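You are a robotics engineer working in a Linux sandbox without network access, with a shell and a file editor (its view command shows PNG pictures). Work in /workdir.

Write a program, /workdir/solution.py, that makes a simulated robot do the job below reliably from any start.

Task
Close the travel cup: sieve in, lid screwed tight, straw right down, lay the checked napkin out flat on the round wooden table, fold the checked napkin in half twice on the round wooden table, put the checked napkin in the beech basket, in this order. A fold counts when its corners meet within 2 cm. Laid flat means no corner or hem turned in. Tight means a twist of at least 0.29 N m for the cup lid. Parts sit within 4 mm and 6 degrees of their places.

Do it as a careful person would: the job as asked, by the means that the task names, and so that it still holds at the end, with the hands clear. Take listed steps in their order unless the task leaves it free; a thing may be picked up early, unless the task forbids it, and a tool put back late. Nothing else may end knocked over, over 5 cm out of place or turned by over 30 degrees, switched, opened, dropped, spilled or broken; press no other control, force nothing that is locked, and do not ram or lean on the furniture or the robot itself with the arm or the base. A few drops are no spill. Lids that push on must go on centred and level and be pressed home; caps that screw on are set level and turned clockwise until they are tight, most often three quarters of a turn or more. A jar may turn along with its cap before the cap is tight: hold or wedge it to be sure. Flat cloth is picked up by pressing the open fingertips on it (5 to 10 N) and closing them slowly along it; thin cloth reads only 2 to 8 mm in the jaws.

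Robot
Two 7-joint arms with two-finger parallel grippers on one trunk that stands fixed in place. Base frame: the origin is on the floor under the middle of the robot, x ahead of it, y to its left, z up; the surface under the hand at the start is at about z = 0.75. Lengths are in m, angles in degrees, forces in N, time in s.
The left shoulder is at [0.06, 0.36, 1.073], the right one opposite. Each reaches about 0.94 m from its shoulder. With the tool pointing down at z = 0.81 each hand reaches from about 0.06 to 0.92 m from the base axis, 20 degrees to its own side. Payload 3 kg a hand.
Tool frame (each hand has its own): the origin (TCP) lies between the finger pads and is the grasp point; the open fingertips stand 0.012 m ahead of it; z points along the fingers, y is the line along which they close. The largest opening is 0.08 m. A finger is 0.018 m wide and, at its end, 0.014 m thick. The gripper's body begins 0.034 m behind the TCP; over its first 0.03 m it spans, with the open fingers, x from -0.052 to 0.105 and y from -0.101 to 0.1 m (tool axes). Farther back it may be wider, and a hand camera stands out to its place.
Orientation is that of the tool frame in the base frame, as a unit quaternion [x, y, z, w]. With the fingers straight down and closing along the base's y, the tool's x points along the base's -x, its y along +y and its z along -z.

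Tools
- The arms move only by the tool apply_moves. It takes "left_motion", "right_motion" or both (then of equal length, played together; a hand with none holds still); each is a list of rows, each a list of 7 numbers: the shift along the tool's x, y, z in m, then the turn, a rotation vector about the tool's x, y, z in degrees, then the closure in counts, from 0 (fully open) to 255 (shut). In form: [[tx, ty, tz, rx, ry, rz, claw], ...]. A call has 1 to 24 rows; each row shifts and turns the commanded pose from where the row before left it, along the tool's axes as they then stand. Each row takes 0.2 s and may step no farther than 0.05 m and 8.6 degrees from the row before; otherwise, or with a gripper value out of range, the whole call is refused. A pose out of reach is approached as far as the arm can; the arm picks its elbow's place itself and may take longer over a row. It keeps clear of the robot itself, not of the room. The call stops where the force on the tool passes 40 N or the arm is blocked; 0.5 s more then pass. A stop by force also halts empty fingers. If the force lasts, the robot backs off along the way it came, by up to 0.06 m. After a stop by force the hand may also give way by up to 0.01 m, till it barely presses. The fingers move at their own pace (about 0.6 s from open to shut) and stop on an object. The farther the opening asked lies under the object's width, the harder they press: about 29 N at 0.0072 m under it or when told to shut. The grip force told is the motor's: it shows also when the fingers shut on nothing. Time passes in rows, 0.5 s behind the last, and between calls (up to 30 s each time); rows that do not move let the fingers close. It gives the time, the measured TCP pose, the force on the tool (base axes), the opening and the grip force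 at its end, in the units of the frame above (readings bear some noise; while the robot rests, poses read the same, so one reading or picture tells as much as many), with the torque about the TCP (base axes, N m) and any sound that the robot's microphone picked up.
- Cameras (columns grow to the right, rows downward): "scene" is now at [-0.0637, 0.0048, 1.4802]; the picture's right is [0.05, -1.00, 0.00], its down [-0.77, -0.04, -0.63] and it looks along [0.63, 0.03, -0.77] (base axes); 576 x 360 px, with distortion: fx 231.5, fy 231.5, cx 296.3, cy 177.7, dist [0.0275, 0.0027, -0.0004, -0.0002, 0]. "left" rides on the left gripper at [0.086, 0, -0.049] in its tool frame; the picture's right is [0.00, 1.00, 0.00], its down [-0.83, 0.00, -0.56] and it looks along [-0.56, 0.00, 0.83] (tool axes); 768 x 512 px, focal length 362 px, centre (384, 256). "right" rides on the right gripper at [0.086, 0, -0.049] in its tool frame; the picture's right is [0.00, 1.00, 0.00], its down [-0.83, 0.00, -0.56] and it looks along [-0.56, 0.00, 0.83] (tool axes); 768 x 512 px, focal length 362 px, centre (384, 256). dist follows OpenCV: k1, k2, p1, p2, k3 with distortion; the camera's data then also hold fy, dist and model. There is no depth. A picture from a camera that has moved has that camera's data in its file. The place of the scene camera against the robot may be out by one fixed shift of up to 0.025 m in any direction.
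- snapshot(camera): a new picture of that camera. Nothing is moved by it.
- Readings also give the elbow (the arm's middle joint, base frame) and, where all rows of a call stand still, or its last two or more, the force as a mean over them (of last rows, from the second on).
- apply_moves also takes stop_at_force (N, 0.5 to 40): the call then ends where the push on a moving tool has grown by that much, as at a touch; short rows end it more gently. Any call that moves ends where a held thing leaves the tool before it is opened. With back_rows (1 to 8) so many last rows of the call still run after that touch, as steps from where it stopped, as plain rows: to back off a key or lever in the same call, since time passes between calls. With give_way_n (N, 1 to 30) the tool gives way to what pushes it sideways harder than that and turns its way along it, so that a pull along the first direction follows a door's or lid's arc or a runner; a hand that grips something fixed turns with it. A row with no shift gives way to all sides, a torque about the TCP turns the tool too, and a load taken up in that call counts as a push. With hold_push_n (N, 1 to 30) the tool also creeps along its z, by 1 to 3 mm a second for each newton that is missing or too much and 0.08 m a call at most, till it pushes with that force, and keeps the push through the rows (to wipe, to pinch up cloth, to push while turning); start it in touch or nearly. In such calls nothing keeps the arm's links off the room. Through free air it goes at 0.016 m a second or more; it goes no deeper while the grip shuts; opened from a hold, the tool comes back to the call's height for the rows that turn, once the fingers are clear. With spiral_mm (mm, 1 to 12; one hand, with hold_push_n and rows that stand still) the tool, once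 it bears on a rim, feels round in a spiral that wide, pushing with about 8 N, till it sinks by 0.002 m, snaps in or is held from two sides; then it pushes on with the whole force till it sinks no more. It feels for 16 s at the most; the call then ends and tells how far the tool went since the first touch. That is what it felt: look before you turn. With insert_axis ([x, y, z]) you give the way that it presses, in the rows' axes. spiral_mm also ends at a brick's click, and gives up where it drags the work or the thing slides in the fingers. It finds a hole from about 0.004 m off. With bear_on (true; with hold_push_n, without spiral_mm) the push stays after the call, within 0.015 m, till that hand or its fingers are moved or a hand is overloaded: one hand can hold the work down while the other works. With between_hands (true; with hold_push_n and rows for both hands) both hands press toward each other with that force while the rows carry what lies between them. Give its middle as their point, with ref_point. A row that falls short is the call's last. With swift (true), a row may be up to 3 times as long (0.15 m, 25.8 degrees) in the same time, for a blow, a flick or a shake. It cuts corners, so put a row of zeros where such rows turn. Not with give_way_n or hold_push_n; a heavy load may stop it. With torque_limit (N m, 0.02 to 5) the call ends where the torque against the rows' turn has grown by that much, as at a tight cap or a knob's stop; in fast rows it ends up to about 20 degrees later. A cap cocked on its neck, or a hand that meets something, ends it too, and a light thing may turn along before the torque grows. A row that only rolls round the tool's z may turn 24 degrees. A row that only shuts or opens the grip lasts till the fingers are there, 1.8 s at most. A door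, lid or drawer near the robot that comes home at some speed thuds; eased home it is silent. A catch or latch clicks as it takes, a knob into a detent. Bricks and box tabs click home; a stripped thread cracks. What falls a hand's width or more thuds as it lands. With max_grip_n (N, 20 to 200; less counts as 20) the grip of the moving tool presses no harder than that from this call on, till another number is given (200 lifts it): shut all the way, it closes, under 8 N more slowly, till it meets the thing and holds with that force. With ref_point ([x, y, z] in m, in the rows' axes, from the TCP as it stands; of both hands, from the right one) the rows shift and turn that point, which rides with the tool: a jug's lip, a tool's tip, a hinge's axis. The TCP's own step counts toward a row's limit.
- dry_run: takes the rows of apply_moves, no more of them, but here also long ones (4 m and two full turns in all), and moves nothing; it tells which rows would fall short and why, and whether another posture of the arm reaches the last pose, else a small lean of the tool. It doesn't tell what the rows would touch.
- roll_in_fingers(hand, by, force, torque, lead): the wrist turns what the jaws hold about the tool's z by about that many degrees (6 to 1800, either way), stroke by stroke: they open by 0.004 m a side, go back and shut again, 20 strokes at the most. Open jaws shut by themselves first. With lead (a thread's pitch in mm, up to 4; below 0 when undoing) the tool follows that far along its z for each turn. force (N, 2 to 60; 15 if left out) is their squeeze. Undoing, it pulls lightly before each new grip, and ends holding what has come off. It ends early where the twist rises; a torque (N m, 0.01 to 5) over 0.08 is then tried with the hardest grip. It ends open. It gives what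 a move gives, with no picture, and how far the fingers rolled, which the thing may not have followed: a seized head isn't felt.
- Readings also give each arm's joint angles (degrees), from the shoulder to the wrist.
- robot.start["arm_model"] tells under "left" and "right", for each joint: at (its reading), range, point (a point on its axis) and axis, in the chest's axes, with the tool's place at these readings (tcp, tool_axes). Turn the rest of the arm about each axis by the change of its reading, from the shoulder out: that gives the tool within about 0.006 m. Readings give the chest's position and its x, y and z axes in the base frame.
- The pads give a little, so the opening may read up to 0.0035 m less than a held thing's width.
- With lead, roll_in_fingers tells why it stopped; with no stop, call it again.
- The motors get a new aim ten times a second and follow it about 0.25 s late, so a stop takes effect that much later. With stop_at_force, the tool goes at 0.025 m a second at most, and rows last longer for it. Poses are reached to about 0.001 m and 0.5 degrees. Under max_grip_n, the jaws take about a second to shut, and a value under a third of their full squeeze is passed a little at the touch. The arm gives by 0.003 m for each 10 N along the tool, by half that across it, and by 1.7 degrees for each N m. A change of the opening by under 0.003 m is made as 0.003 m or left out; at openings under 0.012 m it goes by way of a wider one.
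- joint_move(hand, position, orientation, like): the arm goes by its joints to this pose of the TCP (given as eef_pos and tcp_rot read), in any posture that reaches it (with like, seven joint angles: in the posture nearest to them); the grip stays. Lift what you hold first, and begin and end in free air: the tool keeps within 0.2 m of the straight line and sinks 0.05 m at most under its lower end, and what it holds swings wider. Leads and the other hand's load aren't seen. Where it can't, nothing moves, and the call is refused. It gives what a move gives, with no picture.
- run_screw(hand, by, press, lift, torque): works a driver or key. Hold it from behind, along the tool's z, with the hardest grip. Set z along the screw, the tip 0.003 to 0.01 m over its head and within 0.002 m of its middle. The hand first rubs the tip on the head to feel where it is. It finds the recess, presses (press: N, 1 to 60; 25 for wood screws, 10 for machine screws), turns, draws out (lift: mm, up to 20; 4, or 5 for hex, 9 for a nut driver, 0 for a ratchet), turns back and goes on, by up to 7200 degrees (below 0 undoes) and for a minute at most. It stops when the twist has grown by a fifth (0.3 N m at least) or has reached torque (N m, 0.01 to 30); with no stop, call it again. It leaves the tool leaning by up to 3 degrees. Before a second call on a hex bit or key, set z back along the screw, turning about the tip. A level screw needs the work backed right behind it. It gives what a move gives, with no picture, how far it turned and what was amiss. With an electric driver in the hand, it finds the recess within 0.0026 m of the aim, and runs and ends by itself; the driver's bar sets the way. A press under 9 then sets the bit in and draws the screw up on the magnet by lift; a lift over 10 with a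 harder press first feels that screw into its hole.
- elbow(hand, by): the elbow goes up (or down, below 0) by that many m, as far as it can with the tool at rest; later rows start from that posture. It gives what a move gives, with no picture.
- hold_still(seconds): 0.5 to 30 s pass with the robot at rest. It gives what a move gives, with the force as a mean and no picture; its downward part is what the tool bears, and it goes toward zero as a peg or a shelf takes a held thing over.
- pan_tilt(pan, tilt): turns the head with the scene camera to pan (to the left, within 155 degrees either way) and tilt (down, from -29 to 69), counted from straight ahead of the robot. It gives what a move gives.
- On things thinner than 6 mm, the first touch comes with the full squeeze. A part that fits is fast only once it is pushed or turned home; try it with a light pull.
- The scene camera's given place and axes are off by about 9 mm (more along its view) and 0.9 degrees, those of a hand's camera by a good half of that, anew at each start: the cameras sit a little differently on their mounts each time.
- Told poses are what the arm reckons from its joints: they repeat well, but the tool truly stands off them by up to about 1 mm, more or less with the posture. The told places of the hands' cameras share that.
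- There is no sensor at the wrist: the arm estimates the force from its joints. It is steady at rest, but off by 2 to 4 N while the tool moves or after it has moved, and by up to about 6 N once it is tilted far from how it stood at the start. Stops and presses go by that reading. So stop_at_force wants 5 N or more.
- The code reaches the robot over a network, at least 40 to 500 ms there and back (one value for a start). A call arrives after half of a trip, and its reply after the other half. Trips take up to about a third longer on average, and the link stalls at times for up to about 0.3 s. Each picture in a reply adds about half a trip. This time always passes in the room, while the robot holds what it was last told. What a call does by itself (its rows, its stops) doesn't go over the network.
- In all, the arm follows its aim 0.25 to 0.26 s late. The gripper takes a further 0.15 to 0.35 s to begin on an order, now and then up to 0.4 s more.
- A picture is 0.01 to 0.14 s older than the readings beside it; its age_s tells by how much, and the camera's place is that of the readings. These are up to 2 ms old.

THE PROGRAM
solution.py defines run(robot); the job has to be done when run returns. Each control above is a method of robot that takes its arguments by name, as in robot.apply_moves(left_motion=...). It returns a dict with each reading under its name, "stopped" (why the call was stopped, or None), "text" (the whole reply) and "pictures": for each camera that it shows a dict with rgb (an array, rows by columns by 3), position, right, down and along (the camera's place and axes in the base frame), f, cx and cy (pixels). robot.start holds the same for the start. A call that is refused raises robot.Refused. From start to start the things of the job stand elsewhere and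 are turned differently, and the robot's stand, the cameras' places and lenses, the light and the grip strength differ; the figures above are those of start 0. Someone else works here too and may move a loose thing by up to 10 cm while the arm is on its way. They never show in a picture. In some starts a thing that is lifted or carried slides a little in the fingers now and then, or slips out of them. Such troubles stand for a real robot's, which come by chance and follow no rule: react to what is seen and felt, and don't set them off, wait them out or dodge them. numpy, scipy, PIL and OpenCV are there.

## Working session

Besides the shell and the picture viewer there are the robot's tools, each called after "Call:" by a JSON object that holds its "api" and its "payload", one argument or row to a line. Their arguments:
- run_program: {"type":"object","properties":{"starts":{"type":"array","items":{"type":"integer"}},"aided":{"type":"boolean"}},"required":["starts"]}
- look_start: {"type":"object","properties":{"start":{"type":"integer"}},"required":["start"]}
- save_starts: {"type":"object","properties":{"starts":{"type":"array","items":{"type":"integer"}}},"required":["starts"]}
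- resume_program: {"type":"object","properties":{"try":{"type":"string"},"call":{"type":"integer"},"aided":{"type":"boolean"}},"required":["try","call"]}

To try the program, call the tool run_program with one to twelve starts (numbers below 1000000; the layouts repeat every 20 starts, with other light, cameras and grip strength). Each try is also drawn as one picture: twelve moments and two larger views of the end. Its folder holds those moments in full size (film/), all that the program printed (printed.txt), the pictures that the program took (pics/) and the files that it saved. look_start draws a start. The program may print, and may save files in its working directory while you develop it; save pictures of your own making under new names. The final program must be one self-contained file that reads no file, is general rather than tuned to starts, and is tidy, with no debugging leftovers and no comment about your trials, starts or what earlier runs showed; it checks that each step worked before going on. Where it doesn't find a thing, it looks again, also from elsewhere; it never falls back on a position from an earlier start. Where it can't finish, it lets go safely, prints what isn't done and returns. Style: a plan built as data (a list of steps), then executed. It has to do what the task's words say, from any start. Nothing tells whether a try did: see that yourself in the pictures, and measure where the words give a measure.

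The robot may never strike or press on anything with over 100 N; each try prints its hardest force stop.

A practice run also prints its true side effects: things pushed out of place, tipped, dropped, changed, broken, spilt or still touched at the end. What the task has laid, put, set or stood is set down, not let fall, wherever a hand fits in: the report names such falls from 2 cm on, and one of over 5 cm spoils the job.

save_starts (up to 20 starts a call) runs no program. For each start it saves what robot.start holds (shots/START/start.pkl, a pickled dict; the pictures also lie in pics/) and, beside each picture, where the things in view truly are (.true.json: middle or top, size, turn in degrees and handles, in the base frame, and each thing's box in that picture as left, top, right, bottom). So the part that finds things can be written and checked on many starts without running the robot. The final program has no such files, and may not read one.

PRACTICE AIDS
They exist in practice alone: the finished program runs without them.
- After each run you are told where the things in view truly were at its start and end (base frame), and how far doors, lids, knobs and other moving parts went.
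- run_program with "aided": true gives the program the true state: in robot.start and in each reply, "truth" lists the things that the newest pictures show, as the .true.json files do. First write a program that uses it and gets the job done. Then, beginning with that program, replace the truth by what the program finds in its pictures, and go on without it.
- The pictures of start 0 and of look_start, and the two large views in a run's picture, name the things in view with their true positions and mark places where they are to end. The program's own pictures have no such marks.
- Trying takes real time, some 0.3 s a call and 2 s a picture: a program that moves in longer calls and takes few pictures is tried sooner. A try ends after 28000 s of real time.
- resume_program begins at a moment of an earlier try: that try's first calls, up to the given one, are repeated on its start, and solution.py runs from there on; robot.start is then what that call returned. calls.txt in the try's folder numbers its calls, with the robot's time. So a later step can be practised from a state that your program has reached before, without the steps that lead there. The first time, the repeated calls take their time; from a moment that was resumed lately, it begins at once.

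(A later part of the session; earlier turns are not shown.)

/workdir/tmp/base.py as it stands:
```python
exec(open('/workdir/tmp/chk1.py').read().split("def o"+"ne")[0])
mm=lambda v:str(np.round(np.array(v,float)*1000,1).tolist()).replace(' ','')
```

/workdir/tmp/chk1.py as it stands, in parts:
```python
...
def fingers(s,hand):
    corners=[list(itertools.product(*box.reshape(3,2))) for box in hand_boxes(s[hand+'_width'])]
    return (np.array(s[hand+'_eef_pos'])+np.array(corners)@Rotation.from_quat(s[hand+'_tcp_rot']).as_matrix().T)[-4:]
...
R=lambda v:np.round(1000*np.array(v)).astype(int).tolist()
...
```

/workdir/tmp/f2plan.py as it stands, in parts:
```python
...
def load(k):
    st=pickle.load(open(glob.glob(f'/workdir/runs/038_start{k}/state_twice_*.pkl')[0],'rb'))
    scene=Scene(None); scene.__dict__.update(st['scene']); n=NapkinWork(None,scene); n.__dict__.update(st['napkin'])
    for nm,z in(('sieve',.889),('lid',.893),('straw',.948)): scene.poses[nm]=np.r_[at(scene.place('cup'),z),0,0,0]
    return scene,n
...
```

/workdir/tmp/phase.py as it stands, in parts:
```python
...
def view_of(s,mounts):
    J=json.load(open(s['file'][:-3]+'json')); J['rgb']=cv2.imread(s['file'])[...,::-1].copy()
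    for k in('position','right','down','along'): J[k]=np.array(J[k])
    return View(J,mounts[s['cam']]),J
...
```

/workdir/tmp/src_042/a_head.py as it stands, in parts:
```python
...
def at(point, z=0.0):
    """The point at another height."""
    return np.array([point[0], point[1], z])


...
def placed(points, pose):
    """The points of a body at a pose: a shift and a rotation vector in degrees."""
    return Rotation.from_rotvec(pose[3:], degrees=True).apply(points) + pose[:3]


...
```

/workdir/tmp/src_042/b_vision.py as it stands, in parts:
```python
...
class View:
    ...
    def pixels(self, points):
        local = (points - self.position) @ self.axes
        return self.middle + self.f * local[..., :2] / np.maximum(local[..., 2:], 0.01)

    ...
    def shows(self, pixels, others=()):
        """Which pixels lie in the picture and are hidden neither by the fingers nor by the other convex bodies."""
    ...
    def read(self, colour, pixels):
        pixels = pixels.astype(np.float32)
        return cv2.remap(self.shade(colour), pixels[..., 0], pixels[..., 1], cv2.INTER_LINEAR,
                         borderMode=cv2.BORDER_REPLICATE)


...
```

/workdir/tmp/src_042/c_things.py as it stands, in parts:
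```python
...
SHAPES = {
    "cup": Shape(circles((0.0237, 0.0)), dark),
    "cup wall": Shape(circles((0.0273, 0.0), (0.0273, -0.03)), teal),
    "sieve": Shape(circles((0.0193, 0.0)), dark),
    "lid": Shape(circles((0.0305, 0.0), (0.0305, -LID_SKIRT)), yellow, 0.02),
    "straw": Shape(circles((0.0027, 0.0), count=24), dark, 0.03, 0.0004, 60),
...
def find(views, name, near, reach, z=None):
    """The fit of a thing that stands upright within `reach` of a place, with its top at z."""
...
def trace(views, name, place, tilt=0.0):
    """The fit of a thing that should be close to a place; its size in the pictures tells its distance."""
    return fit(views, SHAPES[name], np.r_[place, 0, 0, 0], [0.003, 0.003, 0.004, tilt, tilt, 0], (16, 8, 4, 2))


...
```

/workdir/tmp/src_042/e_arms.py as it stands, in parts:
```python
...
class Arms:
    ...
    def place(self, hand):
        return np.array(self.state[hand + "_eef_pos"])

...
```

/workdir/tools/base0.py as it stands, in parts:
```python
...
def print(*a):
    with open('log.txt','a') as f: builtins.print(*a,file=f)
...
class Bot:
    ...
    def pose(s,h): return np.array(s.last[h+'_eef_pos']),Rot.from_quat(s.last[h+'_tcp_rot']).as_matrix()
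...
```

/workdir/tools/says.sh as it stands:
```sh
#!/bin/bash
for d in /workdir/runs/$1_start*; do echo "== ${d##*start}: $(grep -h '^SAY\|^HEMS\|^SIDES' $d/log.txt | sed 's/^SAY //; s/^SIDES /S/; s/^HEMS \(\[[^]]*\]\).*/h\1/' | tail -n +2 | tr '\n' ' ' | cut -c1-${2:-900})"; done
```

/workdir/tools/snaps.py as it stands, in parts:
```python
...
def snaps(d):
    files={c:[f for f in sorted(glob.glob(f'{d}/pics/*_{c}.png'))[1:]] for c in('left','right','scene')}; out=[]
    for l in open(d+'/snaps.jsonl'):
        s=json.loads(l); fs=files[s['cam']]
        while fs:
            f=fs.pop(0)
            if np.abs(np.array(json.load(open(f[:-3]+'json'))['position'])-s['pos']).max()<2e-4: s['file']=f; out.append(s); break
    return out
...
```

```bash
cd /workdir; tools/says.sh 044 1300
```

```text
== 200: twist 0.5 undone 0 t 273 FLAT 0.97 [548,-367] F1 [[-6,-6],[-5,-8]] h[1,0] h[0,5] h[1,1] h[0,6] F1 [[-6,-6],[-5,-8]] S[170,340,170,337] 50 F2 11 [5,-5,0],[7,-9,1],[4,-9,2] 0.764 [589,-433] h[7,3] h[7,4] F2 11 [5,-5,0],[7,-9,1],[4,-9,2] 0.764 [589,-433] S[174,173,170,172] 25 IN 5 [-1,-2,0],[-1,-3,2],[-1,2,3] 0.767 [571,-741] h[6,4] h[5,4] IN 5 [-1,-2,0],[-1,-3,2],[-1,2,3] 0.767 [571,-741] S[165,165,170,171] 25 undone 0 t 609 
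== 201: twist 0.68 Could not put the straw right down: the straw has moved Could not put the straw right down: the straw has moved Could not put the straw right down: the straw has moved undone 1 t 248 FLAT 0.97 [599,-268] F1 [[-4,-3],[-2,-8]] h[1,2] h[3,8] h[0,1] h[3,8] F1 [[-4,-3],[-2,-8]] S[172,341,170,337] 50 Could not fold the napkin twice: it found no way there; nothing moved undone 4 t 426 
== 203: twist 0.72 Could not put the straw right down: the straw has moved Could not put the straw right down: the straw has moved Could not put the straw right down: the straw has moved undone 1 t 300 FLAT 0.95 [549,-379] F1 [[-8,-4],[-2,-2]] h[0,-2] h[1,0] h[-1,-2] h[1,1] F1 [[-8,-4],[-2,-2]] S[170,336,168,328] 50 F2 12 [3,-7,0],[10,-7,1],[8,-5,2] 0.767 [585,-428] h[6,3] h[5,4] F2 12 [3,-7,0],[10,-7,1],[8,-5,2] 0.767 [585,-428] S[168,172,171,170] 25 IN 63 [-3,-1,0],[7,38,34],[9,56,25] 0.79 [564,-737] CHECK SAYS NO h[5,9] h[5,9] IN 63 [-3,-1,0],[7,38,34],[9,56,25] 0.79 [564,-737] S[164,166,170,169] 19 undone 0 t 676 
== 204: twist 0.53 undone 0 t 294 FLAT 0.96 [548,-317] F1 [[-6,-4],[-4,-7]] h[1,1] h[0,7] h[1,0] h[0,7] F1 [[-6,-4],[-4,-7]] S[169,340,169,337] 50 F2 7 [4,-5,0],[3,-6,1],[-1,-5,2] 0.76 [600,-372] h[6,3] h[6,3] F2 7 [4,-5,0],[3,-6,1],[-1,-5,2] 0.76 [600,-372] S[171,169,169,172] 25 IN 8 [-3,0,0],[-4,3,1],[-2,7,3] 0.767 [569,-695] h[8,2] h[8,2] IN 8 [-3,0,0],[-4,3,1],[-2,7,3] 0.767 [569,-695] S[162,165,169,169] 25 undone 0 t 622 
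== 205: twist 0.59 undone 0 t 292 FLAT 0.98 [595,-417] F1 [[-6,-5],[-4,-6]] h[0,2] h[2,8] h[1,2] h[2,7] F1 [[-6,-5],[-4,-6]] S[171,339,170,335] 50 F2 12 [5,-3,0],[5,8,4],[-3,3,3] 0.761 [634,-398] h[10,7] h[10,7] F2 12 [5,-3,0],[5,8,4],[-3,3,3] 0.761 [634,-398] S[172,173,169,167] 25 IN 13 [-1,-1,1],[11,0,5],[9,6,4] 0.768 [615,-791] h[5,11] h[5,11] IN 13 [-1,-1,1],[11,0,5],[9,6,4] 0.768 [615,-791] S[170,166,171,167] 25 undone 0 t 670 
== 206: twist 0.65 undone 0 t 342 FLAT 0.97 [546,-368] F1 [[-6,-3],[-3,-6]] h[1,1] h[0,6] h[1,1] h[-1,6] F1 [[-6,-3],[-3,-6]] S[170,338,169,337] 50 F2 13 [0,-6,0],[3,-10,7],[0,-10,7] 0.768 [592,-425] h[5,2] h[5,2] F2 13 [0,-6,0],[3,-10,7],[0,-10,7] 0.768 [592,-425] S[173,173,172,171] 25 IN 10 [-3,1,0],[-6,1,7],[-6,6,6] 0.771 [574,-743] h[6,0] h[6,0] IN 10 [-3,1,0],[-6,1,7],[-6,6,6] 0.771 [574,-743] S[167,166,171,173] 25 undone 0 t 705 
== 207: Could not set the lid on: the lid has moved twist 0.65 undone 0 t 252 FLAT 0.97 [612,-268] F1 [[-12,-11],[-7,-19]] h[1,2] h[1,6] h[1,2] h[3,6] F1 [[-12,-11],[-7,-19]] S[172,341,168,332] 50 F2 20 [7,-9,0],[16,-12,2],[15,-9,3] 0.768 [632,-318] h[5,4] h[5,5] F2 20 [7,-9,0],[16,-12,2],[15,-9,3] 0.768 [632,-318] S[171,172,172,173] 25 IN 10 [-2,-6,0],[-2,-9,3],[2,-7,3] 0.77 [616,-631] h[3,4] h[3,4] IN 10 [-2,-6,0],[-2,-9,3],[2,-7,3] 0.77 [616,-631] S[164,175,170,173] 25 undone 0 t 596 
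== 209: twist 0.6 undone 0 t 323 FLAT 0.96 [598,-317] F1 [[-3,-3],[-1,-3]] h[1,2] h[2,3] h[1,1] h[2,4] F1 [[-3,-3],[-1,-3]] S[170,336,170,335] 50 F2 7 [2,-2,0],[-1,-4,1],[-4,-5,1] 0.761 [658,-375] h[10,2] h[10,2] F2 7 [2,-2,0],[-1,-4,1],[-4,-5,1] 0.761 [658,-375] S[172,170,168,169] 25 IN 11 [-2,2,0],[-5,8,1],[-3,10,2] 0.769 [623,-698] h[9,1] h[9,1] IN 11 [-2,2,0],[-5,8,1],[-3,10,2] 0.769 [623,-698] S[162,165,169,167] 25 undone 0 t 723 
== 210: twist 0.56 undone 0 t 260 FLAT 0.97 [452,-268] F1 [[-7,-7],[-6,-7]] h[0,1] h[-1,7] h[1,1] h[-1,7] F1 [[-7,-7],[-6,-7]] S[170,341,169,334] 50 F2 13 [6,-6,0],[11,-7,1],[12,-1,2] 0.767 [743,-299] h[5,6] h[5,6] F2 13 [6,-6,0],[11,-7,1],[12,-1,2] 0.767 [743,-299] S[167,171,171,172] 25 IN 8 [1,-4,0],[1,-8,2],[5,-5,3] 0.772 [459,-632] h[1,7] h[1,7] IN 8 [1,-4,0],[1,-8,2],[5,-5,3] 0.772 [459,-632] S[163,169,170,171] 25 undone 0 t 623 
== 211: twist 0.55 undone 0 t 258 FLAT 0.99 [549,-317] F1 [[-27,-18],[-5,-6]] h[2,-1] h[2,8] h[2,-1] h[2,8] F1 [[-27,-18],[-5,-6]] S[171,343,169,333] 50 F2 29 [15,-25,0],[24,-16,0],[25,-12,1] 0.767 [581,-355] h[5,13] h[6,13] F2 29 [15,-25,0],[24,-16,0],[25,-12,1] 0.767 [581,-355] S[177,172,172,173] 25 IN 22 [-18,-13,2],[-8,-17,8],[-4,-16,8] 0.771 [576,-669] h[1,16] h[1,16] h[0,16] h[1,16] IN 22 [-18,-13,2],[-8,-17,8],[-4,-16,8] 0.771 [576,-669] S[174,169,170,170] 25 undone 0 t 627 
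== 212: twist 0.52 undone 0 t 279 FLAT 0.97 [598,-316] F1 [[-4,-7],[-3,-10]] h[0,0] h[2,9] h[1,1] h[2,9] F1 [[-4,-7],[-3,-10]] S[173,341,170,334] 50 F2 20 [5,-2,1],[20,4,0],[18,6,1] 0.767 [646,-370] h[5,8] h[4,9] F2 20 [5,-2,1],[20,4,0],[18,6,1] 0.767 [646,-370] S[164,174,171,175] 25 IN 18 [0,-1,1],[5,-17,0],[7,-12,2] 0.773 [610,-675] h[3,10] h[4,10] IN 18 [0,-1,1],[5,-17,0],[7,-12,2] 0.773 [610,-675] S[164,172,168,170] 25 undone 0 t 617 
== 215: Could not set the lid on: the lid has moved twist 0.5 undone 0 t 369 FLAT 0.98 [648,-372] CHECK SAYS NO F1 [[-27,-23],[0,-10]] h[2,2] h[3,9] h[2,3] h[0,8] F1 [[-27,-23],[0,-10]] S[171,348,169,329] 50 F2 50 [16,-26,-1],[50,1,-3],[46,0,-3] 0.767 [621,-366] h[6,8] h[5,8] F2 50 [16,-26,-1],[50,1,-3],[46,0,-3] 0.767 [621,-366] S[181,172,176,174] 25 IN 42 [-23,-13,1],[5,-42,-4],[3,-37,-4] 0.773 [670,-710] h[3,19] h[3,18] h[4,19] h[3,18] IN 42 [-23,-13,1],[5,-42,-4],[3,-37,-4] 0.773 [670,-710] S[178,168,178,170] 25 undone 0 t 724 
```

```bash
cd /workdir; for k in 201 203; do n=$(grep -m1 'STEP put the straw' runs/044_start$k/log.txt | awk '{print $NF}'); grep -A30 -m1 'STEP put the straw' runs/044_start$k/log.txt | sed 's/ q\[[-0-9,]*\]//g' | cut -c1-190; done; grep -B6 -A14 -m1 'no way' runs/044_start201/log.txt | cut -c1-260
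```

```text
STEP put the straw right down 115
#116 t218 travel<hover<pick r[744,34,984] F[-2,0,0] T0.34 w0.04 g0 
#117 PIC right hover<pick<insert_straw cup[663,-38,814] sieve[663,-38,869] straw[761,44,849] lid[663,-38,883]
#118 t221 travel<pick<insert_straw r[761,45,969] F[0,1,0] T0.16 w0.04 g0 
#119 PIC right expect<pick<insert_straw cup[663,-38,814] sieve[663,-38,869] straw[761,44,849] lid[663,-38,883]
#120 t224 pick<insert_straw<_run_code r[761,45,925] F[-1,0,1] T0.18 w0.04 g0 
#121 PIC right expect<pick<insert_straw cup[663,-38,814] sieve[663,-38,869] straw[761,44,849] lid[663,-38,883]
Traceback (most recent call last):
  File "solution.py", line 2022, in do
    try: step.do()
         ~~~~~~~^^
  File "solution.py", line 1204, in insert_straw
    self.pick("straw")
    ~~~~~~~~~^^^^^^^^^
  File "solution.py", line 1013, in pick
    self.expect(name)
    ~~~~~~~~~~~^^^^^^
  File "solution.py", line 998, in expect
    raise Failed(f"the {name} has moved")
<run_path>.Failed: the straw has moved

SAY Could not put the straw right down: the straw has moved
#122 t227 let_go<_run_code<_run_module_as_main r[761,45,979] F[0,-1,0] T0.04 w0.0799 g0 
STEP put the straw right down 122
#123 t229 travel<hover<pick r[744,35,984] F[0,-2,0] T0.16 w0.04 g0 
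#124 PIC right hover<pick<insert_straw cup[663,-38,814] sieve[663,-38,869] straw[761,44,849] lid[663,-38,883]
#125 t232 travel<pick<insert_straw r[761,44,969] F[1,-1,1] T0.2 w0.04 g0 
#126 PIC right expect<pick<insert_straw cup[663,-38,814] sieve[663,-38,869] straw[761,44,849] lid[663,-38,883]
#127 t235 pick<insert_straw<_run_code r[760,45,925] F[0,-1,1] T0.09 w0.04 g0 
#128 PIC right expect<pick<insert_straw cup[663,-38,814] sieve[663,-38,869] straw[761,44,849] lid[663,-38,883]
Traceback (most recent call last):
STEP put the straw right down 132
#133 t266 travel<hover<pick r[712,-56,984] F[0,-2,0] T0.27 w0.04 g0 
#134 PIC right hover<pick<insert_straw cup[611,-153,814] sieve[612,-153,869] straw[711,-56,849] lid[611,-153,883]
#135 t269 travel<pick<insert_straw r[711,-56,969] F[0,-2,0] T0.25 w0.04 g0 
#136 PIC right expect<pick<insert_straw cup[611,-153,814] sieve[612,-153,869] straw[711,-56,849] lid[611,-153,883]
#137 t273 pick<insert_straw<_run_code r[710,-56,925] F[0,-2,2] T0.02 w0.04 g0 
#138 PIC right expect<pick<insert_straw cup[611,-153,814] sieve[612,-153,869] straw[711,-56,849] lid[611,-153,883]
Traceback (most recent call last):
  File "solution.py", line 2022, in do
    try: step.do()
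         ~~~~~~~^^
  File "solution.py", line 1204, in insert_straw
    self.pick("straw")
    ~~~~~~~~~^^^^^^^^^
  File "solution.py", line 1013, in pick
    self.expect(name)
    ~~~~~~~~~~~^^^^^^
  File "solution.py", line 998, in expect
    raise Failed(f"the {name} has moved")
<run_path>.Failed: the straw has moved

SAY Could not put the straw right down: the straw has moved
#139 t276 let_go<_run_code<_run_module_as_main r[711,-55,979] F[2,0,0] T-0.18 w0.08 g0 
STEP put the straw right down 139
#140 t278 travel<hover<pick r[711,-55,984] F[0,0,1] T-0.07 w0.04 g0 
#141 PIC right hover<pick<insert_straw cup[611,-153,814] sieve[612,-153,869] straw[711,-56,849] lid[611,-153,883]
#142 t281 travel<pick<insert_straw r[710,-55,968] F[0,0,1] T0.1 w0.04 g0 
#143 PIC right expect<pick<insert_straw cup[611,-153,814] sieve[612,-153,869] straw[711,-56,849] lid[611,-153,883]
#144 t284 pick<insert_straw<_run_code r[711,-56,924] F[0,-2,1] T0.05 w0.04 g0 
#145 PIC right expect<pick<insert_straw cup[611,-153,814] sieve[612,-153,869] straw[711,-56,849] lid[611,-153,883]
Traceback (most recent call last):
#202 t412 slide<glide<turn_strip r[589,-248,764] F[-1,0,9] T0.07 w0.0799 g0 q[-6,33,16,126,-22,23,-73] 
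#203 t413 slide<glide<turn_strip r[599,-245,764] F[-2,-1,9] T0.19 w0.0799 g0 q[-4,34,14,124,-20,24,-65] 
#204 t414 slide<glide<turn_strip r[598,-246,819] F[0,0,2] T-0.11 w0.0799 g0 q[-7,26,18,126,-16,29,-67] 
#205 t419 travel<look<fold_twice r[655,-264,1089] F[2,0,1] T0.01 w0.0799 g0 q[1,26,10,77,0,101,10] 
#206 PIC right look<fold_twice<_run_code [[769,-322,751],[439,-334,751],[431,-332,751],[765,-318,751]] 0.51 0.764
#207 t423 travel<set_elbow<take_end r[471,-461,1000] F[-1,1,3] T-0.18 w0.0799 g0 q[-12,-16,-2,147,-1,48,-104] 
SAY Could not fold the napkin twice: it found no way there; nothing moved
#208 t426 let_go<_run_code<_run_module_as_main l[448,144,1000] F[3,2,1] T-0.2 w0.05 g0 q[6,-13,23,144,7,49,-66] r[471,-461,1000] F[-1,0,3] T-0.18 w0.05 g0 q[-12,-16,-2,147,-1,49,-104] 
SAY undone 4 t 426
```

```bash
cd /workdir; cat src/b_vision.py src/c_things.py; cat tmp/chk1.py | head -30
```

```text
# ---------------------------------------------------------------- pictures

# The middles of the open fingers' pads in the tool's axes, and the right one's outline in pixel rows and columns.
PAD_PLACES = np.array([[-0.0005, -0.044, 0.0027], [-0.0005, 0.044, 0.0027]])
PAD_OUTLINE = np.array([[-46, -23], [-46, 20], [14, 53], [52, 23], [52, -10], [-3, -31], [-25, -32]])


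class View:
    """A picture with its camera.

    `mount` is the camera's shift and turn from where it is said to be; `fingers` are convex bodies in front of it.
    """

    def __init__(self, picture, mount=np.zeros(6), fingers=()):
        self.picture, self.fingers = picture, list(fingers)
        self.rgb = np.asarray(picture["rgb"])
        self.f, self.middle = picture["f"], np.array([picture["cx"], picture["cy"]]) - 0.5
        told = np.stack([picture["right"], picture["down"], picture["along"]], 1)
        self.position = picture["position"] + told @ mount[:3]
        self.axes = told @ Rotation.from_rotvec(mount[3:]).as_matrix()
        self.shades = {}

    def pixels(self, points):
        local = (points - self.position) @ self.axes
        return self.middle + self.f * local[..., :2] / np.maximum(local[..., 2:], 0.01)

    def rays(self, pixels):
        flat = (pixels - self.middle) / self.f
        return normed(np.concatenate([flat, np.ones_like(flat[..., :1])], -1) @ self.axes.T)

    def points(self, pixels, z):
        """Where the rays of these pixels pass the height z."""
        rays = self.rays(pixels)
        return self.position + rays * (z - self.position[2]) / np.minimum(rays[..., 2:], -0.01)

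    def shows(self, pixels, others=()):
        """Which pixels lie in the picture and are hidden neither by the fingers nor by the other convex bodies."""
        clear = np.zeros(self.rgb.shape[:2], np.uint8)
        clear[3:-3, 3:-3] = 1
        for body in self.fingers + list(others):
            if ((body - self.position) @ self.axes[:, 2] > 0.01).all():
                cv2.fillConvexPoly(clear, cv2.convexHull(self.pixels(body).astype(np.int32)), 0)
        columns, rows = np.moveaxis(np.clip(np.rint(pixels), 0, np.array(clear.shape[::-1]) - 1).astype(int), -1, 0)
        return clear[rows, columns] > 0

    def shade(self, colour):
        if colour not in self.shades:
            smooth = cv2.GaussianBlur(np.float32(self.rgb), (0, 0), 0.7)
            self.shades[colour] = colour(*np.moveaxis(smooth + 6, 2, 0))
        return self.shades[colour]

    def read(self, colour, pixels):
        pixels = pixels.astype(np.float32)
        return cv2.remap(self.shade(colour), pixels[..., 0], pixels[..., 1], cv2.INTER_LINEAR,
                         borderMode=cv2.BORDER_REPLICATE)


def dark(r, g, b):
    return -0.4 * np.log(r + g + b)


def light(r, g, b):
    return -dark(r, g, b)


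def teal(r, g, b):
    return (np.minimum(g, 1.1 * b) - r - np.abs(g - b)) / (r + g + b)


def yellow(r, g, b):
    share = (2 * np.minimum(r, g) - b - np.maximum(r, g)) / (r + g + b)
    return 0.08 * np.arctan((share - 0.03) / 0.06)  # a glaring yellow counts nearly as much as a deep one


def orange(r, g, b):
    return (np.min([r - g, g - 0.6 * b, 2.5 * r - 3.5 * g], 0) - b) / (r + g + b)


def grey(r, g, b):
    return (np.minimum(b, g) - np.maximum(r, g)) / (r + g + b)


def green(r, g, b):
    return (g - np.maximum(r, b)) / (r + g + b)


def pale(r, g, b):
    return (2 * g - r - b) / (r + g + b)


def unwooden(r, g, b):
    return 0.7 * (g - r) / (r + g + b)


def standout(*rgb):
    rgb = np.stack(rgb, -1)
    around = cv2.medianBlur(np.uint8(np.minimum(rgb, 255)), 45)
    return np.minimum(length(np.log(rgb / around)) / 3, 0.2) - 0.05


def grid(centre, reach, step):
    """A level square of points round the centre; rows run along x and columns along y."""
    marks = np.arange(-reach, reach + step / 2, step)
    return centre + np.stack(np.meshgrid(marks, marks, [0.0], indexing="ij"), -1)[:, :, 0]


def feature_tracks(views):
    """Features that several views share, as (view number, track number, pixel) arrays."""
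    sift = cv2.SIFT_create(2500, contrastThreshold=0.008, edgeThreshold=20)
    pixels, looks = [], []
    for view in views:
        keys, described = sift.detectAndCompute(view.rgb.mean(2).astype(np.uint8), None)
        pixels.append(np.array([key.pt for key in keys]) - 0.25)
        looks.append(np.sqrt(described / described.sum(1, keepdims=True)))
    first = np.cumsum([0] + [len(p) for p in pixels])
    links = []
    for i, j in itertools.combinations(range(len(views)), 2):
        pairs = np.array([(best.queryIdx, best.trainIdx) for best, other in cv2.BFMatcher().knnMatch(
            looks[i], looks[j], k=2) if best.distance < 0.8 * other.distance], int).reshape(-1, 2)
        a, b = pixels[i][pairs[:, 0]], pixels[j][pairs[:, 1]]
        p, q, base = views[i].rays(a), views[j].rays(b), views[j].position - views[i].position
        n, m = np.cross(base, p), np.cross(base, q)
        coplanar = np.abs((n * q).sum(1)) < 0.05 * np.hypot(length(n), length(m))
        ahead = (n * np.cross(p, q)).sum(1) > 0
        links.append(pairs[coplanar & ahead & (length(a - b) > 5)] + [first[i], first[j]])
    links = np.vstack(links)
    track = connected_components(coo_matrix((np.ones(len(links)), links.T), (first[-1],) * 2), directed=False)[1]
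    seen_in = np.repeat(np.arange(len(views)), np.diff(first))
    members = np.bincount(track)
    distinct = np.bincount(np.unique(track * len(views) + seen_in) // len(views))
    keep = ((members >= 2) & (members == distinct))[track]
    return seen_in[keep], np.unique(track[keep], return_inverse=True)[1], np.vstack(pixels)[keep]


def nearest_points(origins, rays, group):
    """For each group of rays, the point that lies nearest to them all."""
    across = np.eye(3) - rays[:, :, None] * rays[:, None, :]
    sums = np.zeros((group.max() + 1, 3, 3)) + 1e-9 * np.eye(3)
    pulls = np.zeros((group.max() + 1, 3))
    np.add.at(sums, group, across)
    np.add.at(pulls, group, np.einsum("nij,nj->ni", across, origins))
    return np.linalg.solve(sums, pulls[..., None])[..., 0]


def edge_slopes(shade, contrast):
    """The direction in which a shade falls at each cell, cut short where it falls only a little."""
    slopes = np.array(np.gradient(cv2.GaussianBlur(shade, (0, 0), 1.0)))
    return -slopes / (np.hypot(*slopes) + contrast / 3)


def best_outline(slopes, outlines):
    """Which of the convex outlines, given in cells about their middle, lies best on edges, and at which cell."""
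    size, best = int(max(length(outline).max() for outline in outlines)) + 2, (-np.inf, 0, None)
    for index, outline in enumerate(outlines):
        rim, normals = hull(outline, outline, 8 * size)
        score = 0
        for axis in (0, 1):
            kernel = np.zeros((2 * size + 1,) * 2, np.float32)
            np.add.at(kernel, tuple(np.rint(rim).astype(int).T + size), normals[:, axis] / len(rim))
            score = score + cv2.filter2D(np.float32(slopes[axis]), -1, kernel, borderType=cv2.BORDER_CONSTANT)
        if score.max() > best[0]:
            best = (score.max(), index, np.unravel_index(score.argmax(), score.shape))
    return best[1:]


def pad_pixels(views, pads):
    """Where the pads of the open fingers show in a hand camera's pictures."""
    still = View(dict(views[0].picture, rgb=np.median([view.rgb for view in views], 0)))
    slopes, found = edge_slopes(still.shade(dark), 0.03), []
    for column, row in still.pixels(pads).astype(int):
        outline = PAD_OUTLINE * (1, np.sign(column - still.middle[0]))
        window = slopes[:, row - 120:, column - 140:column + 140]
        _, cell = best_outline(window, [scale * outline for scale in np.arange(0.76, 1.3, 0.02)])
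        found.append((column - 140 + cell[1], row - 120 + cell[0]))
    return np.array(found)


def calibrate(views, pads):
    """The mount of a hand camera that makes its views of the room agree, and how many features bear it out.

    `pads` are the places of the hand's finger pads at the first view.
    """
    seen_in, track, pixels = feature_tracks(views)
    origins = np.array([view.position for view in views])[seen_in]
    axes = np.array([view.axes for view in views])[seen_in]
    flat = (pixels - views[0].middle) / views[0].f
    local, pads_seen = normed(np.c_[flat, np.ones(len(flat))]), pad_pixels(views, pads)

    def misses(mount, keep):
        origin = origins[keep] + axes[keep] @ mount[:3]
        turned = axes[keep] @ Rotation.from_rotvec(mount[3:]).as_matrix()
        points = nearest_points(origin, np.einsum("nij,nj->ni", turned, local[keep]), track[keep])
        seen = np.einsum("nji,nj->ni", turned, points[track[keep]] - origin)
        return views[0].f * (seen[:, :2] / seen[:, 2:] - flat[keep])

    def near_misses(mount):
        return np.r_[(View(views[0].picture, mount).pixels(pads) - pads_seen).ravel(), mount / likely]

    likely = np.repeat([0.005, 0.01], 3)
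    mount = least_squares(near_misses, np.zeros(6), x_scale=likely).x
    for gate in (20, 4, 2):
        worst = np.zeros(track.max() + 1)
        np.maximum.at(worst, track, length(misses(mount, track >= 0)))
        keep = worst[track] < gate
        mount = least_squares(lambda x: np.r_[misses(x, keep).ravel(), np.tile(near_misses(x), 100) / 10], mount,
                              loss="cauchy", f_scale=gate / 4, x_scale=likely, max_nfev=15).x
    return mount, keep.sum()


Shape = namedtuple("Shape", "points colour contrast step samples", defaults=(0.03, 0.001, 160))
Fit = namedtuple("Fit", "pose support")


def match(views, shape, centre, reach, turns=(0,)):
    """The pose near `centre`, at its height, where the shape's outline agrees best with the views' edges."""
    ground = grid(centre, reach + length(shape.points[:, :2]).max(), shape.step)
    slopes, cover = 0, 0.7
    for view in views:
        pixels = view.pixels(ground)
        shown = view.shows(pixels)
        slopes, cover = slopes + shown * edge_slopes(view.read(shape.colour, pixels), shape.contrast), cover + shown
    outlines = [placed(shape.points, [0, 0, 0, 0, 0, turn])[:, :2] / shape.step for turn in turns]
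    index, cell = best_outline(slopes / cover, outlines)
    return np.r_[ground[cell], 0, 0, turns[index]]


def outline_edges(view, shape, pose, reach):
    """Body points on the shape's outline in a view, their normals, the edges found there and their strength."""
    below = placed(shape.points, pose) - view.position
    body, outward = hull(shape.points, below[:, :2] / np.maximum(-below[:, 2:], 0.005), shape.samples)
    points = placed(body, pose)
    pixels = view.pixels(points)
    along = view.pixels(points + 1e-4 * outward @ [[0, 1, 0], [-1, 0, 0]]) - pixels
    normals = normed(along @ [[0, 1], [-1, 0]])
    offsets = np.arange(-reach - 1, reach + 1.1, 0.25)
    profile = view.read(shape.colour, pixels[:, None] + offsets[:, None] * normals[:, None])
    fall = ndimage.gaussian_filter1d(profile[:, :-8] - profile[:, 8:], 2, axis=1)
    peak = (fall * np.exp(-0.5 * (offsets[4:-4] / reach) ** 2)).argmax(1)
    strength = fall[np.arange(len(peak)), peak] / shape.contrast
    shown = view.shows(pixels)
    return body[shown], normals[shown], (pixels + offsets[4:-4][peak, None] * normals)[shown], strength[shown]


def fit(views, shape, pose, slack, reaches=(8, 4, 2)):
    """Draw the shape's outline onto the views' edges; `slack` is how far each number of the pose may be off.

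    The support is, for each view, the share of its visible outline that lies on a clear edge.
    """
    guess, slack = np.array(pose, float), np.array(slack, float)
    change, scale = np.zeros(6), max(view.f / length(view.position - guess[:3]) for view in views)
    leeway = max(1.2, 0.8 * min(shape.step, 0.001) * scale)

    def misses(change, edges):
        return [((view.pixels(placed(body, guess + slack * change)) - found) * normals).sum(1)
                for view, (body, normals, found, _) in zip(views, edges)]

    for reach in np.maximum(reaches, 1.7 * leeway):
        edges = [outline_edges(view, shape, guess + slack * change, reach) for view in views]
        clear = np.concatenate([edge[3] > 1 for edge in edges])
        change = least_squares(lambda x: np.r_[np.concatenate(misses(x, edges))[clear] / reach * 4, x],
                               change, loss="cauchy", max_nfev=12).x
    support = [np.sum((np.abs(miss) < leeway) & (edge[3] > 1)) / max(len(miss), 40)
               for miss, edge in zip(misses(change, edges), edges)]
    return Fit(guess + slack * change, np.array(support))


# ---------------------------------------------------------------- the rigid things

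TRAY_FLOOR = TABLE + 0.004
TABLE_RADIUS = 0.505
CUP_HEIGHT, SIEVE_HEIGHT, LID_SKIRT, LID_HEIGHT, STRAW_LENGTH = 0.120, 0.039, 0.030, 0.040, 0.190

# The pose of a thing is that of the middle of its rim or top.
SHAPES = {
    "cup": Shape(circles((0.0237, 0.0)), dark),
    "cup wall": Shape(circles((0.0273, 0.0), (0.0273, -0.03)), teal),
    "sieve": Shape(circles((0.0193, 0.0)), dark),
    "lid": Shape(circles((0.0305, 0.0), (0.0305, -LID_SKIRT)), yellow, 0.02),
    "straw": Shape(circles((0.0027, 0.0), count=24), dark, 0.03, 0.0004, 60),
    "straw shaft": Shape(circles((0.004, 0.0), (0.004, -0.05), count=24), orange),
    "straw tip": Shape(circles((0.004, 0.0), (0.004, 0.025), count=24), orange),
    "tray": Shape(np.vstack([rectangle(0.202, 0.182, 0.01), rectangle(0.198, 0.178, 0.01) - 0.011 * UP]),
                  grey, 0.03, 0.002),
    "basket": Shape(np.vstack([rectangle(0.232, 0.232, 0.02), rectangle(0.227, 0.227, 0.02) - 0.038 * UP]),
                    pale, 0.015, 0.002),
    "table": Shape(circles((TABLE_RADIUS, 0.0), count=240), light, 0.02, 0.004, 900),
}
STANDING = {"cup": TRAY_FLOOR + CUP_HEIGHT, "sieve": TRAY_FLOOR + SIEVE_HEIGHT, "lid": TRAY_FLOOR + LID_SKIRT,
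            "straw": TRAY_FLOOR + STRAW_LENGTH, "tray": TABLE + 0.011, "basket": TABLE + 0.038, "table": TABLE}
TURNS = {"tray": range(-90, 90, 3), "basket": range(-45, 45, 3)}


def straw_end(views, places, inward):
    """Which of these places is an end of the straw, if it runs from there in the given directions."""
    votes = 0
    for view, run in itertools.product(views, np.r_[-0.022:-0.005:0.004, 0.002:0.03:0.005, 0.03:0.14:0.015]):
        pixels = view.pixels(places + run * inward)
        votes = votes + np.sign(run) * view.shows(pixels) * np.clip(view.read(orange, pixels), 0, 0.1)
    return places[np.unravel_index(votes.argmax(), votes.shape)]


def find(views, name, near, reach, z=None):
    """The fit of a thing that stands upright within `reach` of a place, with its top at z."""
    shape, centre = SHAPES[name], at(near, STANDING[name] if z is None else z)
    if name == "straw":
        centre, reach = straw_end(views, grid(centre, reach, 0.002), -UP), 0.016
    pose = match(views, shape, centre, reach, TURNS.get(name, (0,)))
    reaches = (3, 2) if name == "straw" else (8, 4, 2)
    found = fit(views, shape, pose, [0.005, 0.005, 0, 0, 0, 3 * (name in TURNS)], reaches)
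    if name == "cup":  # the light shifts the mouth's dark edge; the outer wall is the truer mark
        return found._replace(pose=fit(views, SHAPES["cup wall"], found.pose, [0.003, 0.003, 0, 0, 0, 0], (6, 4, 2)).pose)
    return found


def trace(views, name, place, tilt=0.0):
    """The fit of a thing that should be close to a place; its size in the pictures tells its distance."""
    return fit(views, SHAPES[name], np.r_[place, 0, 0, 0], [0.003, 0.003, 0.004, tilt, tilt, 0], (16, 8, 4, 2))


def blob(view, colour, level, z):
    """Where the biggest patch of a colour lies within the arms' reach, if there is one."""
    ground = grid(at((0.6, 0.0), z), 0.7, 0.005)
    pixels = view.pixels(ground)
    patch = view.shows(pixels) & (view.read(colour, pixels) > level) & (length(ground[..., :2]) < 1.0)
    labels, count = ndimage.label(ndimage.binary_dilation(patch, iterations=3))
    sizes = ndimage.sum(patch, labels, range(1, count + 1))
    return ground[patch & (labels == 1 + sizes.argmax())].mean(0) if count and sizes.max() > 20 else None

import sys,re; exec(open('/workdir/tmp/phase.py').read().split("if __name__")[0])
from multiprocessing import Pool
def fingers(s,hand):
    corners=[list(itertools.product(*box.reshape(3,2))) for box in hand_boxes(s[hand+'_width'])]
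    return (np.array(s[hand+'_eef_pos'])+np.array(corners)@Rotation.from_quat(s[hand+'_tcp_rot']).as_matrix().T)[-4:]
T=lambda s:np.array(next(x for x in s['truth'] if 'napkin' in x['name'])['own_corners'])
def nap(d,s,z,colour=pale):
    st=pickle.load(open(sorted(glob.glob(d+'/state_once*'))[0],'rb')); sc=Scene(None); sc.__dict__.update(st['scene'])
    v,J=view_of(s,sc.mounts); v.fingers=list(fingers(s,s['cam'])); return Napkin(v,T(s).mean(0),sc.bodies().values() if colour is pale else (),z,colour),st
R=lambda v:np.round(1000*np.array(v)).astype(int).tolist()
def one(d):
    try:
        S=snaps(d); out=d[-11:]
        s=[s for s in S if 'is_flat' in s['tag']][-1]; n,st=nap(d,s,.751); az=st['napkin']['azimuth']; q=n.quad(az); t=T(s)
        x=next(x for x in s['truth'] if 'napkin' in x['name'])
        out+=f" flat {x['lies_open']} top{x['top_z']} gaps{R([length(n.outline-c).min() for c in q])} sides{R(length(q-np.roll(q,-1,0)))} true{R(length(t-np.roll(t,-1,0)))} z{R(t[:,2]-.751)}"
        s=[s for s in S if 'is_folded_once' in s['tag'] or 'strip_hems' in s['tag']][0]; n,st=nap(d,s,.752); q=n.quad(az); t=T(s)
        left=heading(q[0]-q[1]); H=n.hems(q[0],(left+90,left+180),(True,True))+n.hems(q[1],(left+90,left),(True,False))
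        out+=f" | F1 {R((t[3]-t[0])[:2])}{R((t[2]-t[1])[:2])} len{R(length(q-np.roll(q,-1,0))[[3,1]])} h{R([h.short for h in H])}"
    except Exception as e: out+=' '+repr(e)[:40]
    return out.replace(', ',',')
if __name__=='__main__':
    with Pool(8) as p: print('\n'.join(p.map(one,sorted(sum([glob.glob(f'/workdir/runs/{r}_start*') for r in sys.argv[1:]],[])))))
```

```bash
cd /workdir; cat > tmp/st5.py <<'E'
exec(open('/workdir/tmp/base.py').read())
ims=[]
for d in sorted(sum([glob.glob(f'/workdir/runs/{r}_start*') for r in sys.argv[1:]],[])):
    fs=sorted(glob.glob(d+'/state_straw*'))
    if not fs: continue
    M=pickle.load(open(fs[0],'rb'))['scene']['mounts']; S=[s for s in snaps(d) if s['tag']=='expect<pick<insert_straw'][:2]; out=d[-12:]
    for s in S:
        v,J=view_of(s,M); v.fingers=list(fingers(s,'right')); x=next(x for x in s['truth'] if 'straw' in x['name']); place=at(x['centre'],.944)
        if not v.shows(v.pixels(place)): f=trace([v],'straw shaft',place); k='shaft'
        else: f=find([v],'straw',place,.01,place[2]); k='top'
        out+=f" {k} {f.support[0]:.2f} {R(f.pose[:3]-place)}"
    print(out)
    if d[-3:] in('201','203','200','204','205','206') and '044' in d:
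        im=cv2.imread(s['file']); 
        for p in v.pixels(placed(SHAPES['straw shaft'].points,np.r_[place,0,0,0])): cv2.circle(im,tuple(np.int32(p)),1,(255,0,0),-1)
        ims.append(cv2.resize(im,None,fx=.66,fy=.66))
cv2.imwrite('/workdir/tmp/m.png',np.vstack([np.hstack(ims[:3]),np.hstack(ims[3:6])]))
E
python3 tmp/st5.py 041 044
```

```text
041_start100 top 1.00 [0, -1, 0] shaft 0.96 [1, -3, -2]
041_start101 top 1.00 [1, 1, 0] shaft 0.97 [3, 6, -10]
041_start104 top 1.00 [0, 0, 0] top 1.00 [0, -1, 0]
041_start105 top 1.00 [0, 0, 0] top 1.00 [0, 1, 0]
041_start107 top 1.00 [1, 1, 0] top 1.00 [2, 4, 0]
041_start109 top 1.00 [0, 1, 0] shaft 0.95 [1, -2, -1]
041_start110 top 1.00 [-1, 0, 0] top 1.00 [-1, 0, 0]
041_start111 top 1.00 [1, 1, 0] shaft 0.95 [1, -1, -1]
041_start112 top 1.00 [0, 0, 0] shaft 0.96 [0, -3, -6]
041_start115 top 1.00 [2, 3, 0] top 1.00 [4, 5, 0]
041_start116 top 1.00 [0, 1, 0] shaft 0.89 [1, -2, -7]
041_start117 top 1.00 [1, 0, 0] shaft 0.95 [0, -1, -3]
044_start200 top 1.00 [0, 1, 0] top 1.00 [0, 2, 0]
044_start201 top 1.00 [0, 0, 0] shaft 0.88 [4, 9, -8]
044_start203 top 1.00 [0, 0, 0] top 0.57 [-8, -22, 0]
044_start204 top 1.00 [0, -1, 0] shaft 0.97 [0, -3, -4]
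044_start205 top 1.00 [0, 0, 0] shaft 0.96 [1, -1, -4]
044_start206 top 1.00 [0, -1, 0] shaft 0.95 [0, -3, -1]
044_start207 top 1.00 [0, 0, 0] shaft 0.98 [0, 1, -4]
044_start209 top 1.00 [0, 0, 0] shaft 0.96 [0, -2, -5]
044_start210 top 1.00 [1, 0, 0] top 1.00 [1, 1, 0]
044_start211 top 1.00 [0, 1, 0] shaft 0.97 [0, -2, -2]
044_start212 top 1.00 [1, 0, 0] top 1.00 [0, 0, 0]
044_start215 top 1.00 [1, -1, 0] shaft 0.97 [2, 1, -7]
```

View /workdir/tmp/m.png

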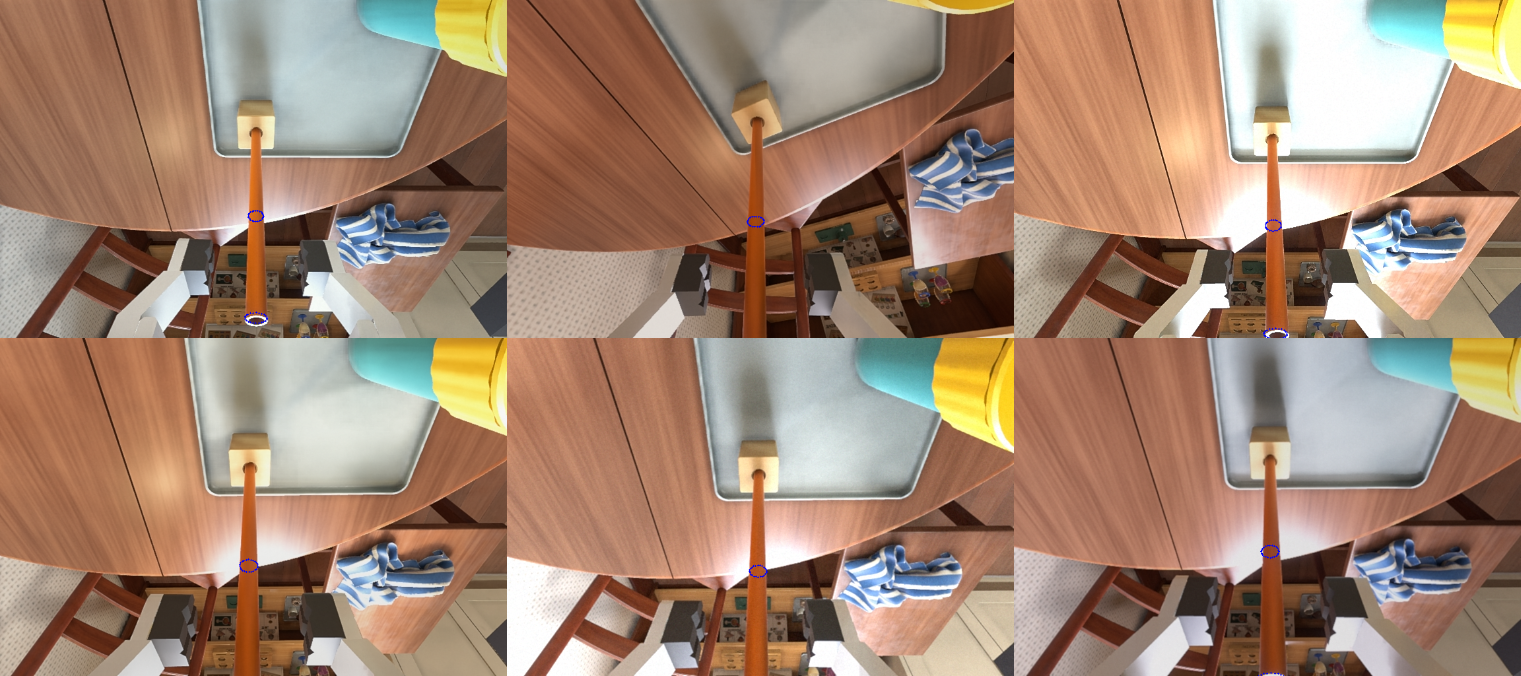

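```bash
cd /workdir; for k in 200 201 203 204 205 207 209 210 215; do echo "== $k"; grep -A1 'set_elbow<take_end\|set_elbow<pinch' runs/044_start$k/log.txt | grep -v '^--' | head -2 | sed 's/ F\[.* q/ q/' | cut -c1-150; grep 'keep_left_clear' runs/044_start$k/log.txt | sed -n 2p | sed 's/ F\[.* q/ q/' | cut -c1-150; done; grep -l 'no way' runs/*/log.txt | head -20
```

```text
== 200
#239 t442 travel<set_elbow<take_end r[470,-460,1000] q[14,-18,-28,148,-11,49,-95] 
#240 t448 swing<set_elbow<take_end r[470,-460,1000] q[-109,75,108,141,-67,89,-55] 
#223 t401 travel<keep_left_clear<look l[400,44,1000] q[14,-10,29,140,6,49,-52] 
== 201
#207 t423 travel<set_elbow<take_end r[471,-461,1000] q[-12,-16,-2,147,-1,48,-104] 
SAY Could not fold the napkin twice: it found no way there; nothing moved
#191 t381 travel<keep_left_clear<look l[449,144,1000] q[6,-13,23,144,7,49,-66] 
== 203
#222 t485 travel<set_elbow<take_end r[470,-460,1000] q[-2,-17,-12,148,-5,48,-100] 
#223 t490 swing<set_elbow<take_end r[470,-461,1000] q[-109,75,108,141,-67,89,-55] 
#206 t440 travel<keep_left_clear<look l[402,44,1000] q[32,-9,11,140,2,49,-49] 
== 204
#246 t456 travel<set_elbow<take_end r[470,-460,1000] q[7,-17,-20,147,-8,49,-98] 
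#247 t462 swing<set_elbow<take_end r[470,-460,1000] q[-109,75,108,141,-67,89,-55] 
#230 t415 travel<keep_left_clear<look l[400,94,1000] q[15,-16,23,146,8,49,-58] 
== 205
#234 t484 travel<set_elbow<take_end r[471,-458,999] q[-8,-16,-5,148,-2,48,-102] 
#235 t489 swing<set_elbow<take_end r[470,-458,999] q[-108,75,108,141,-67,89,-55] 
#218 t440 travel<keep_left_clear<look l[451,-6,1001] q[10,3,34,126,-2,51,-45] 
== 207
#214 t424 travel<set_elbow<take_end r[467,-457,1002] q[-7,-17,-6,148,-3,49,-100] 
#215 t431 swing<set_elbow<take_end r[467,-457,1001] q[-109,75,108,142,-66,89,-55] 
#198 t385 travel<keep_left_clear<look l[450,143,1000] q[14,-12,16,143,5,49,-65] 
== 209
#213 t517 travel<set_elbow<take_end r[469,-459,999] q[-10,-16,-3,148,-1,49,-102] 
#214 t523 swing<set_elbow<take_end r[470,-460,1000] q[-109,75,108,141,-66,89,-55] 
#197 t469 travel<keep_left_clear<look l[449,94,1000] q[7,-9,27,139,6,49,-60] 
== 210
#186 t356 travel<set_elbow<pinch_midline r[469,-460,998] q[30,-22,-44,147,-20,51,-89] 
#187 t362 swing<set_elbow<pinch_midline r[469,-460,998] q[-109,74,108,142,-66,88,-56] 
#199 t392 travel<keep_left_clear<look l[300,145,1000] q[46,-36,-4,164,-3,52,-46] 
== 215
#285 t543 travel<set_elbow<take_end r[470,-458,1000] q[-17,-16,3,148,1,48,-104] 
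#286 t548 swing<set_elbow<take_end r[469,-459,1000] q[-109,75,108,141,-66,89,-55] 
#269 t503 travel<keep_left_clear<look l[498,45,999] q[5,4,31,126,-2,51,-53] 
runs/033_start10/log.txt
runs/044_start201/log.txt
```

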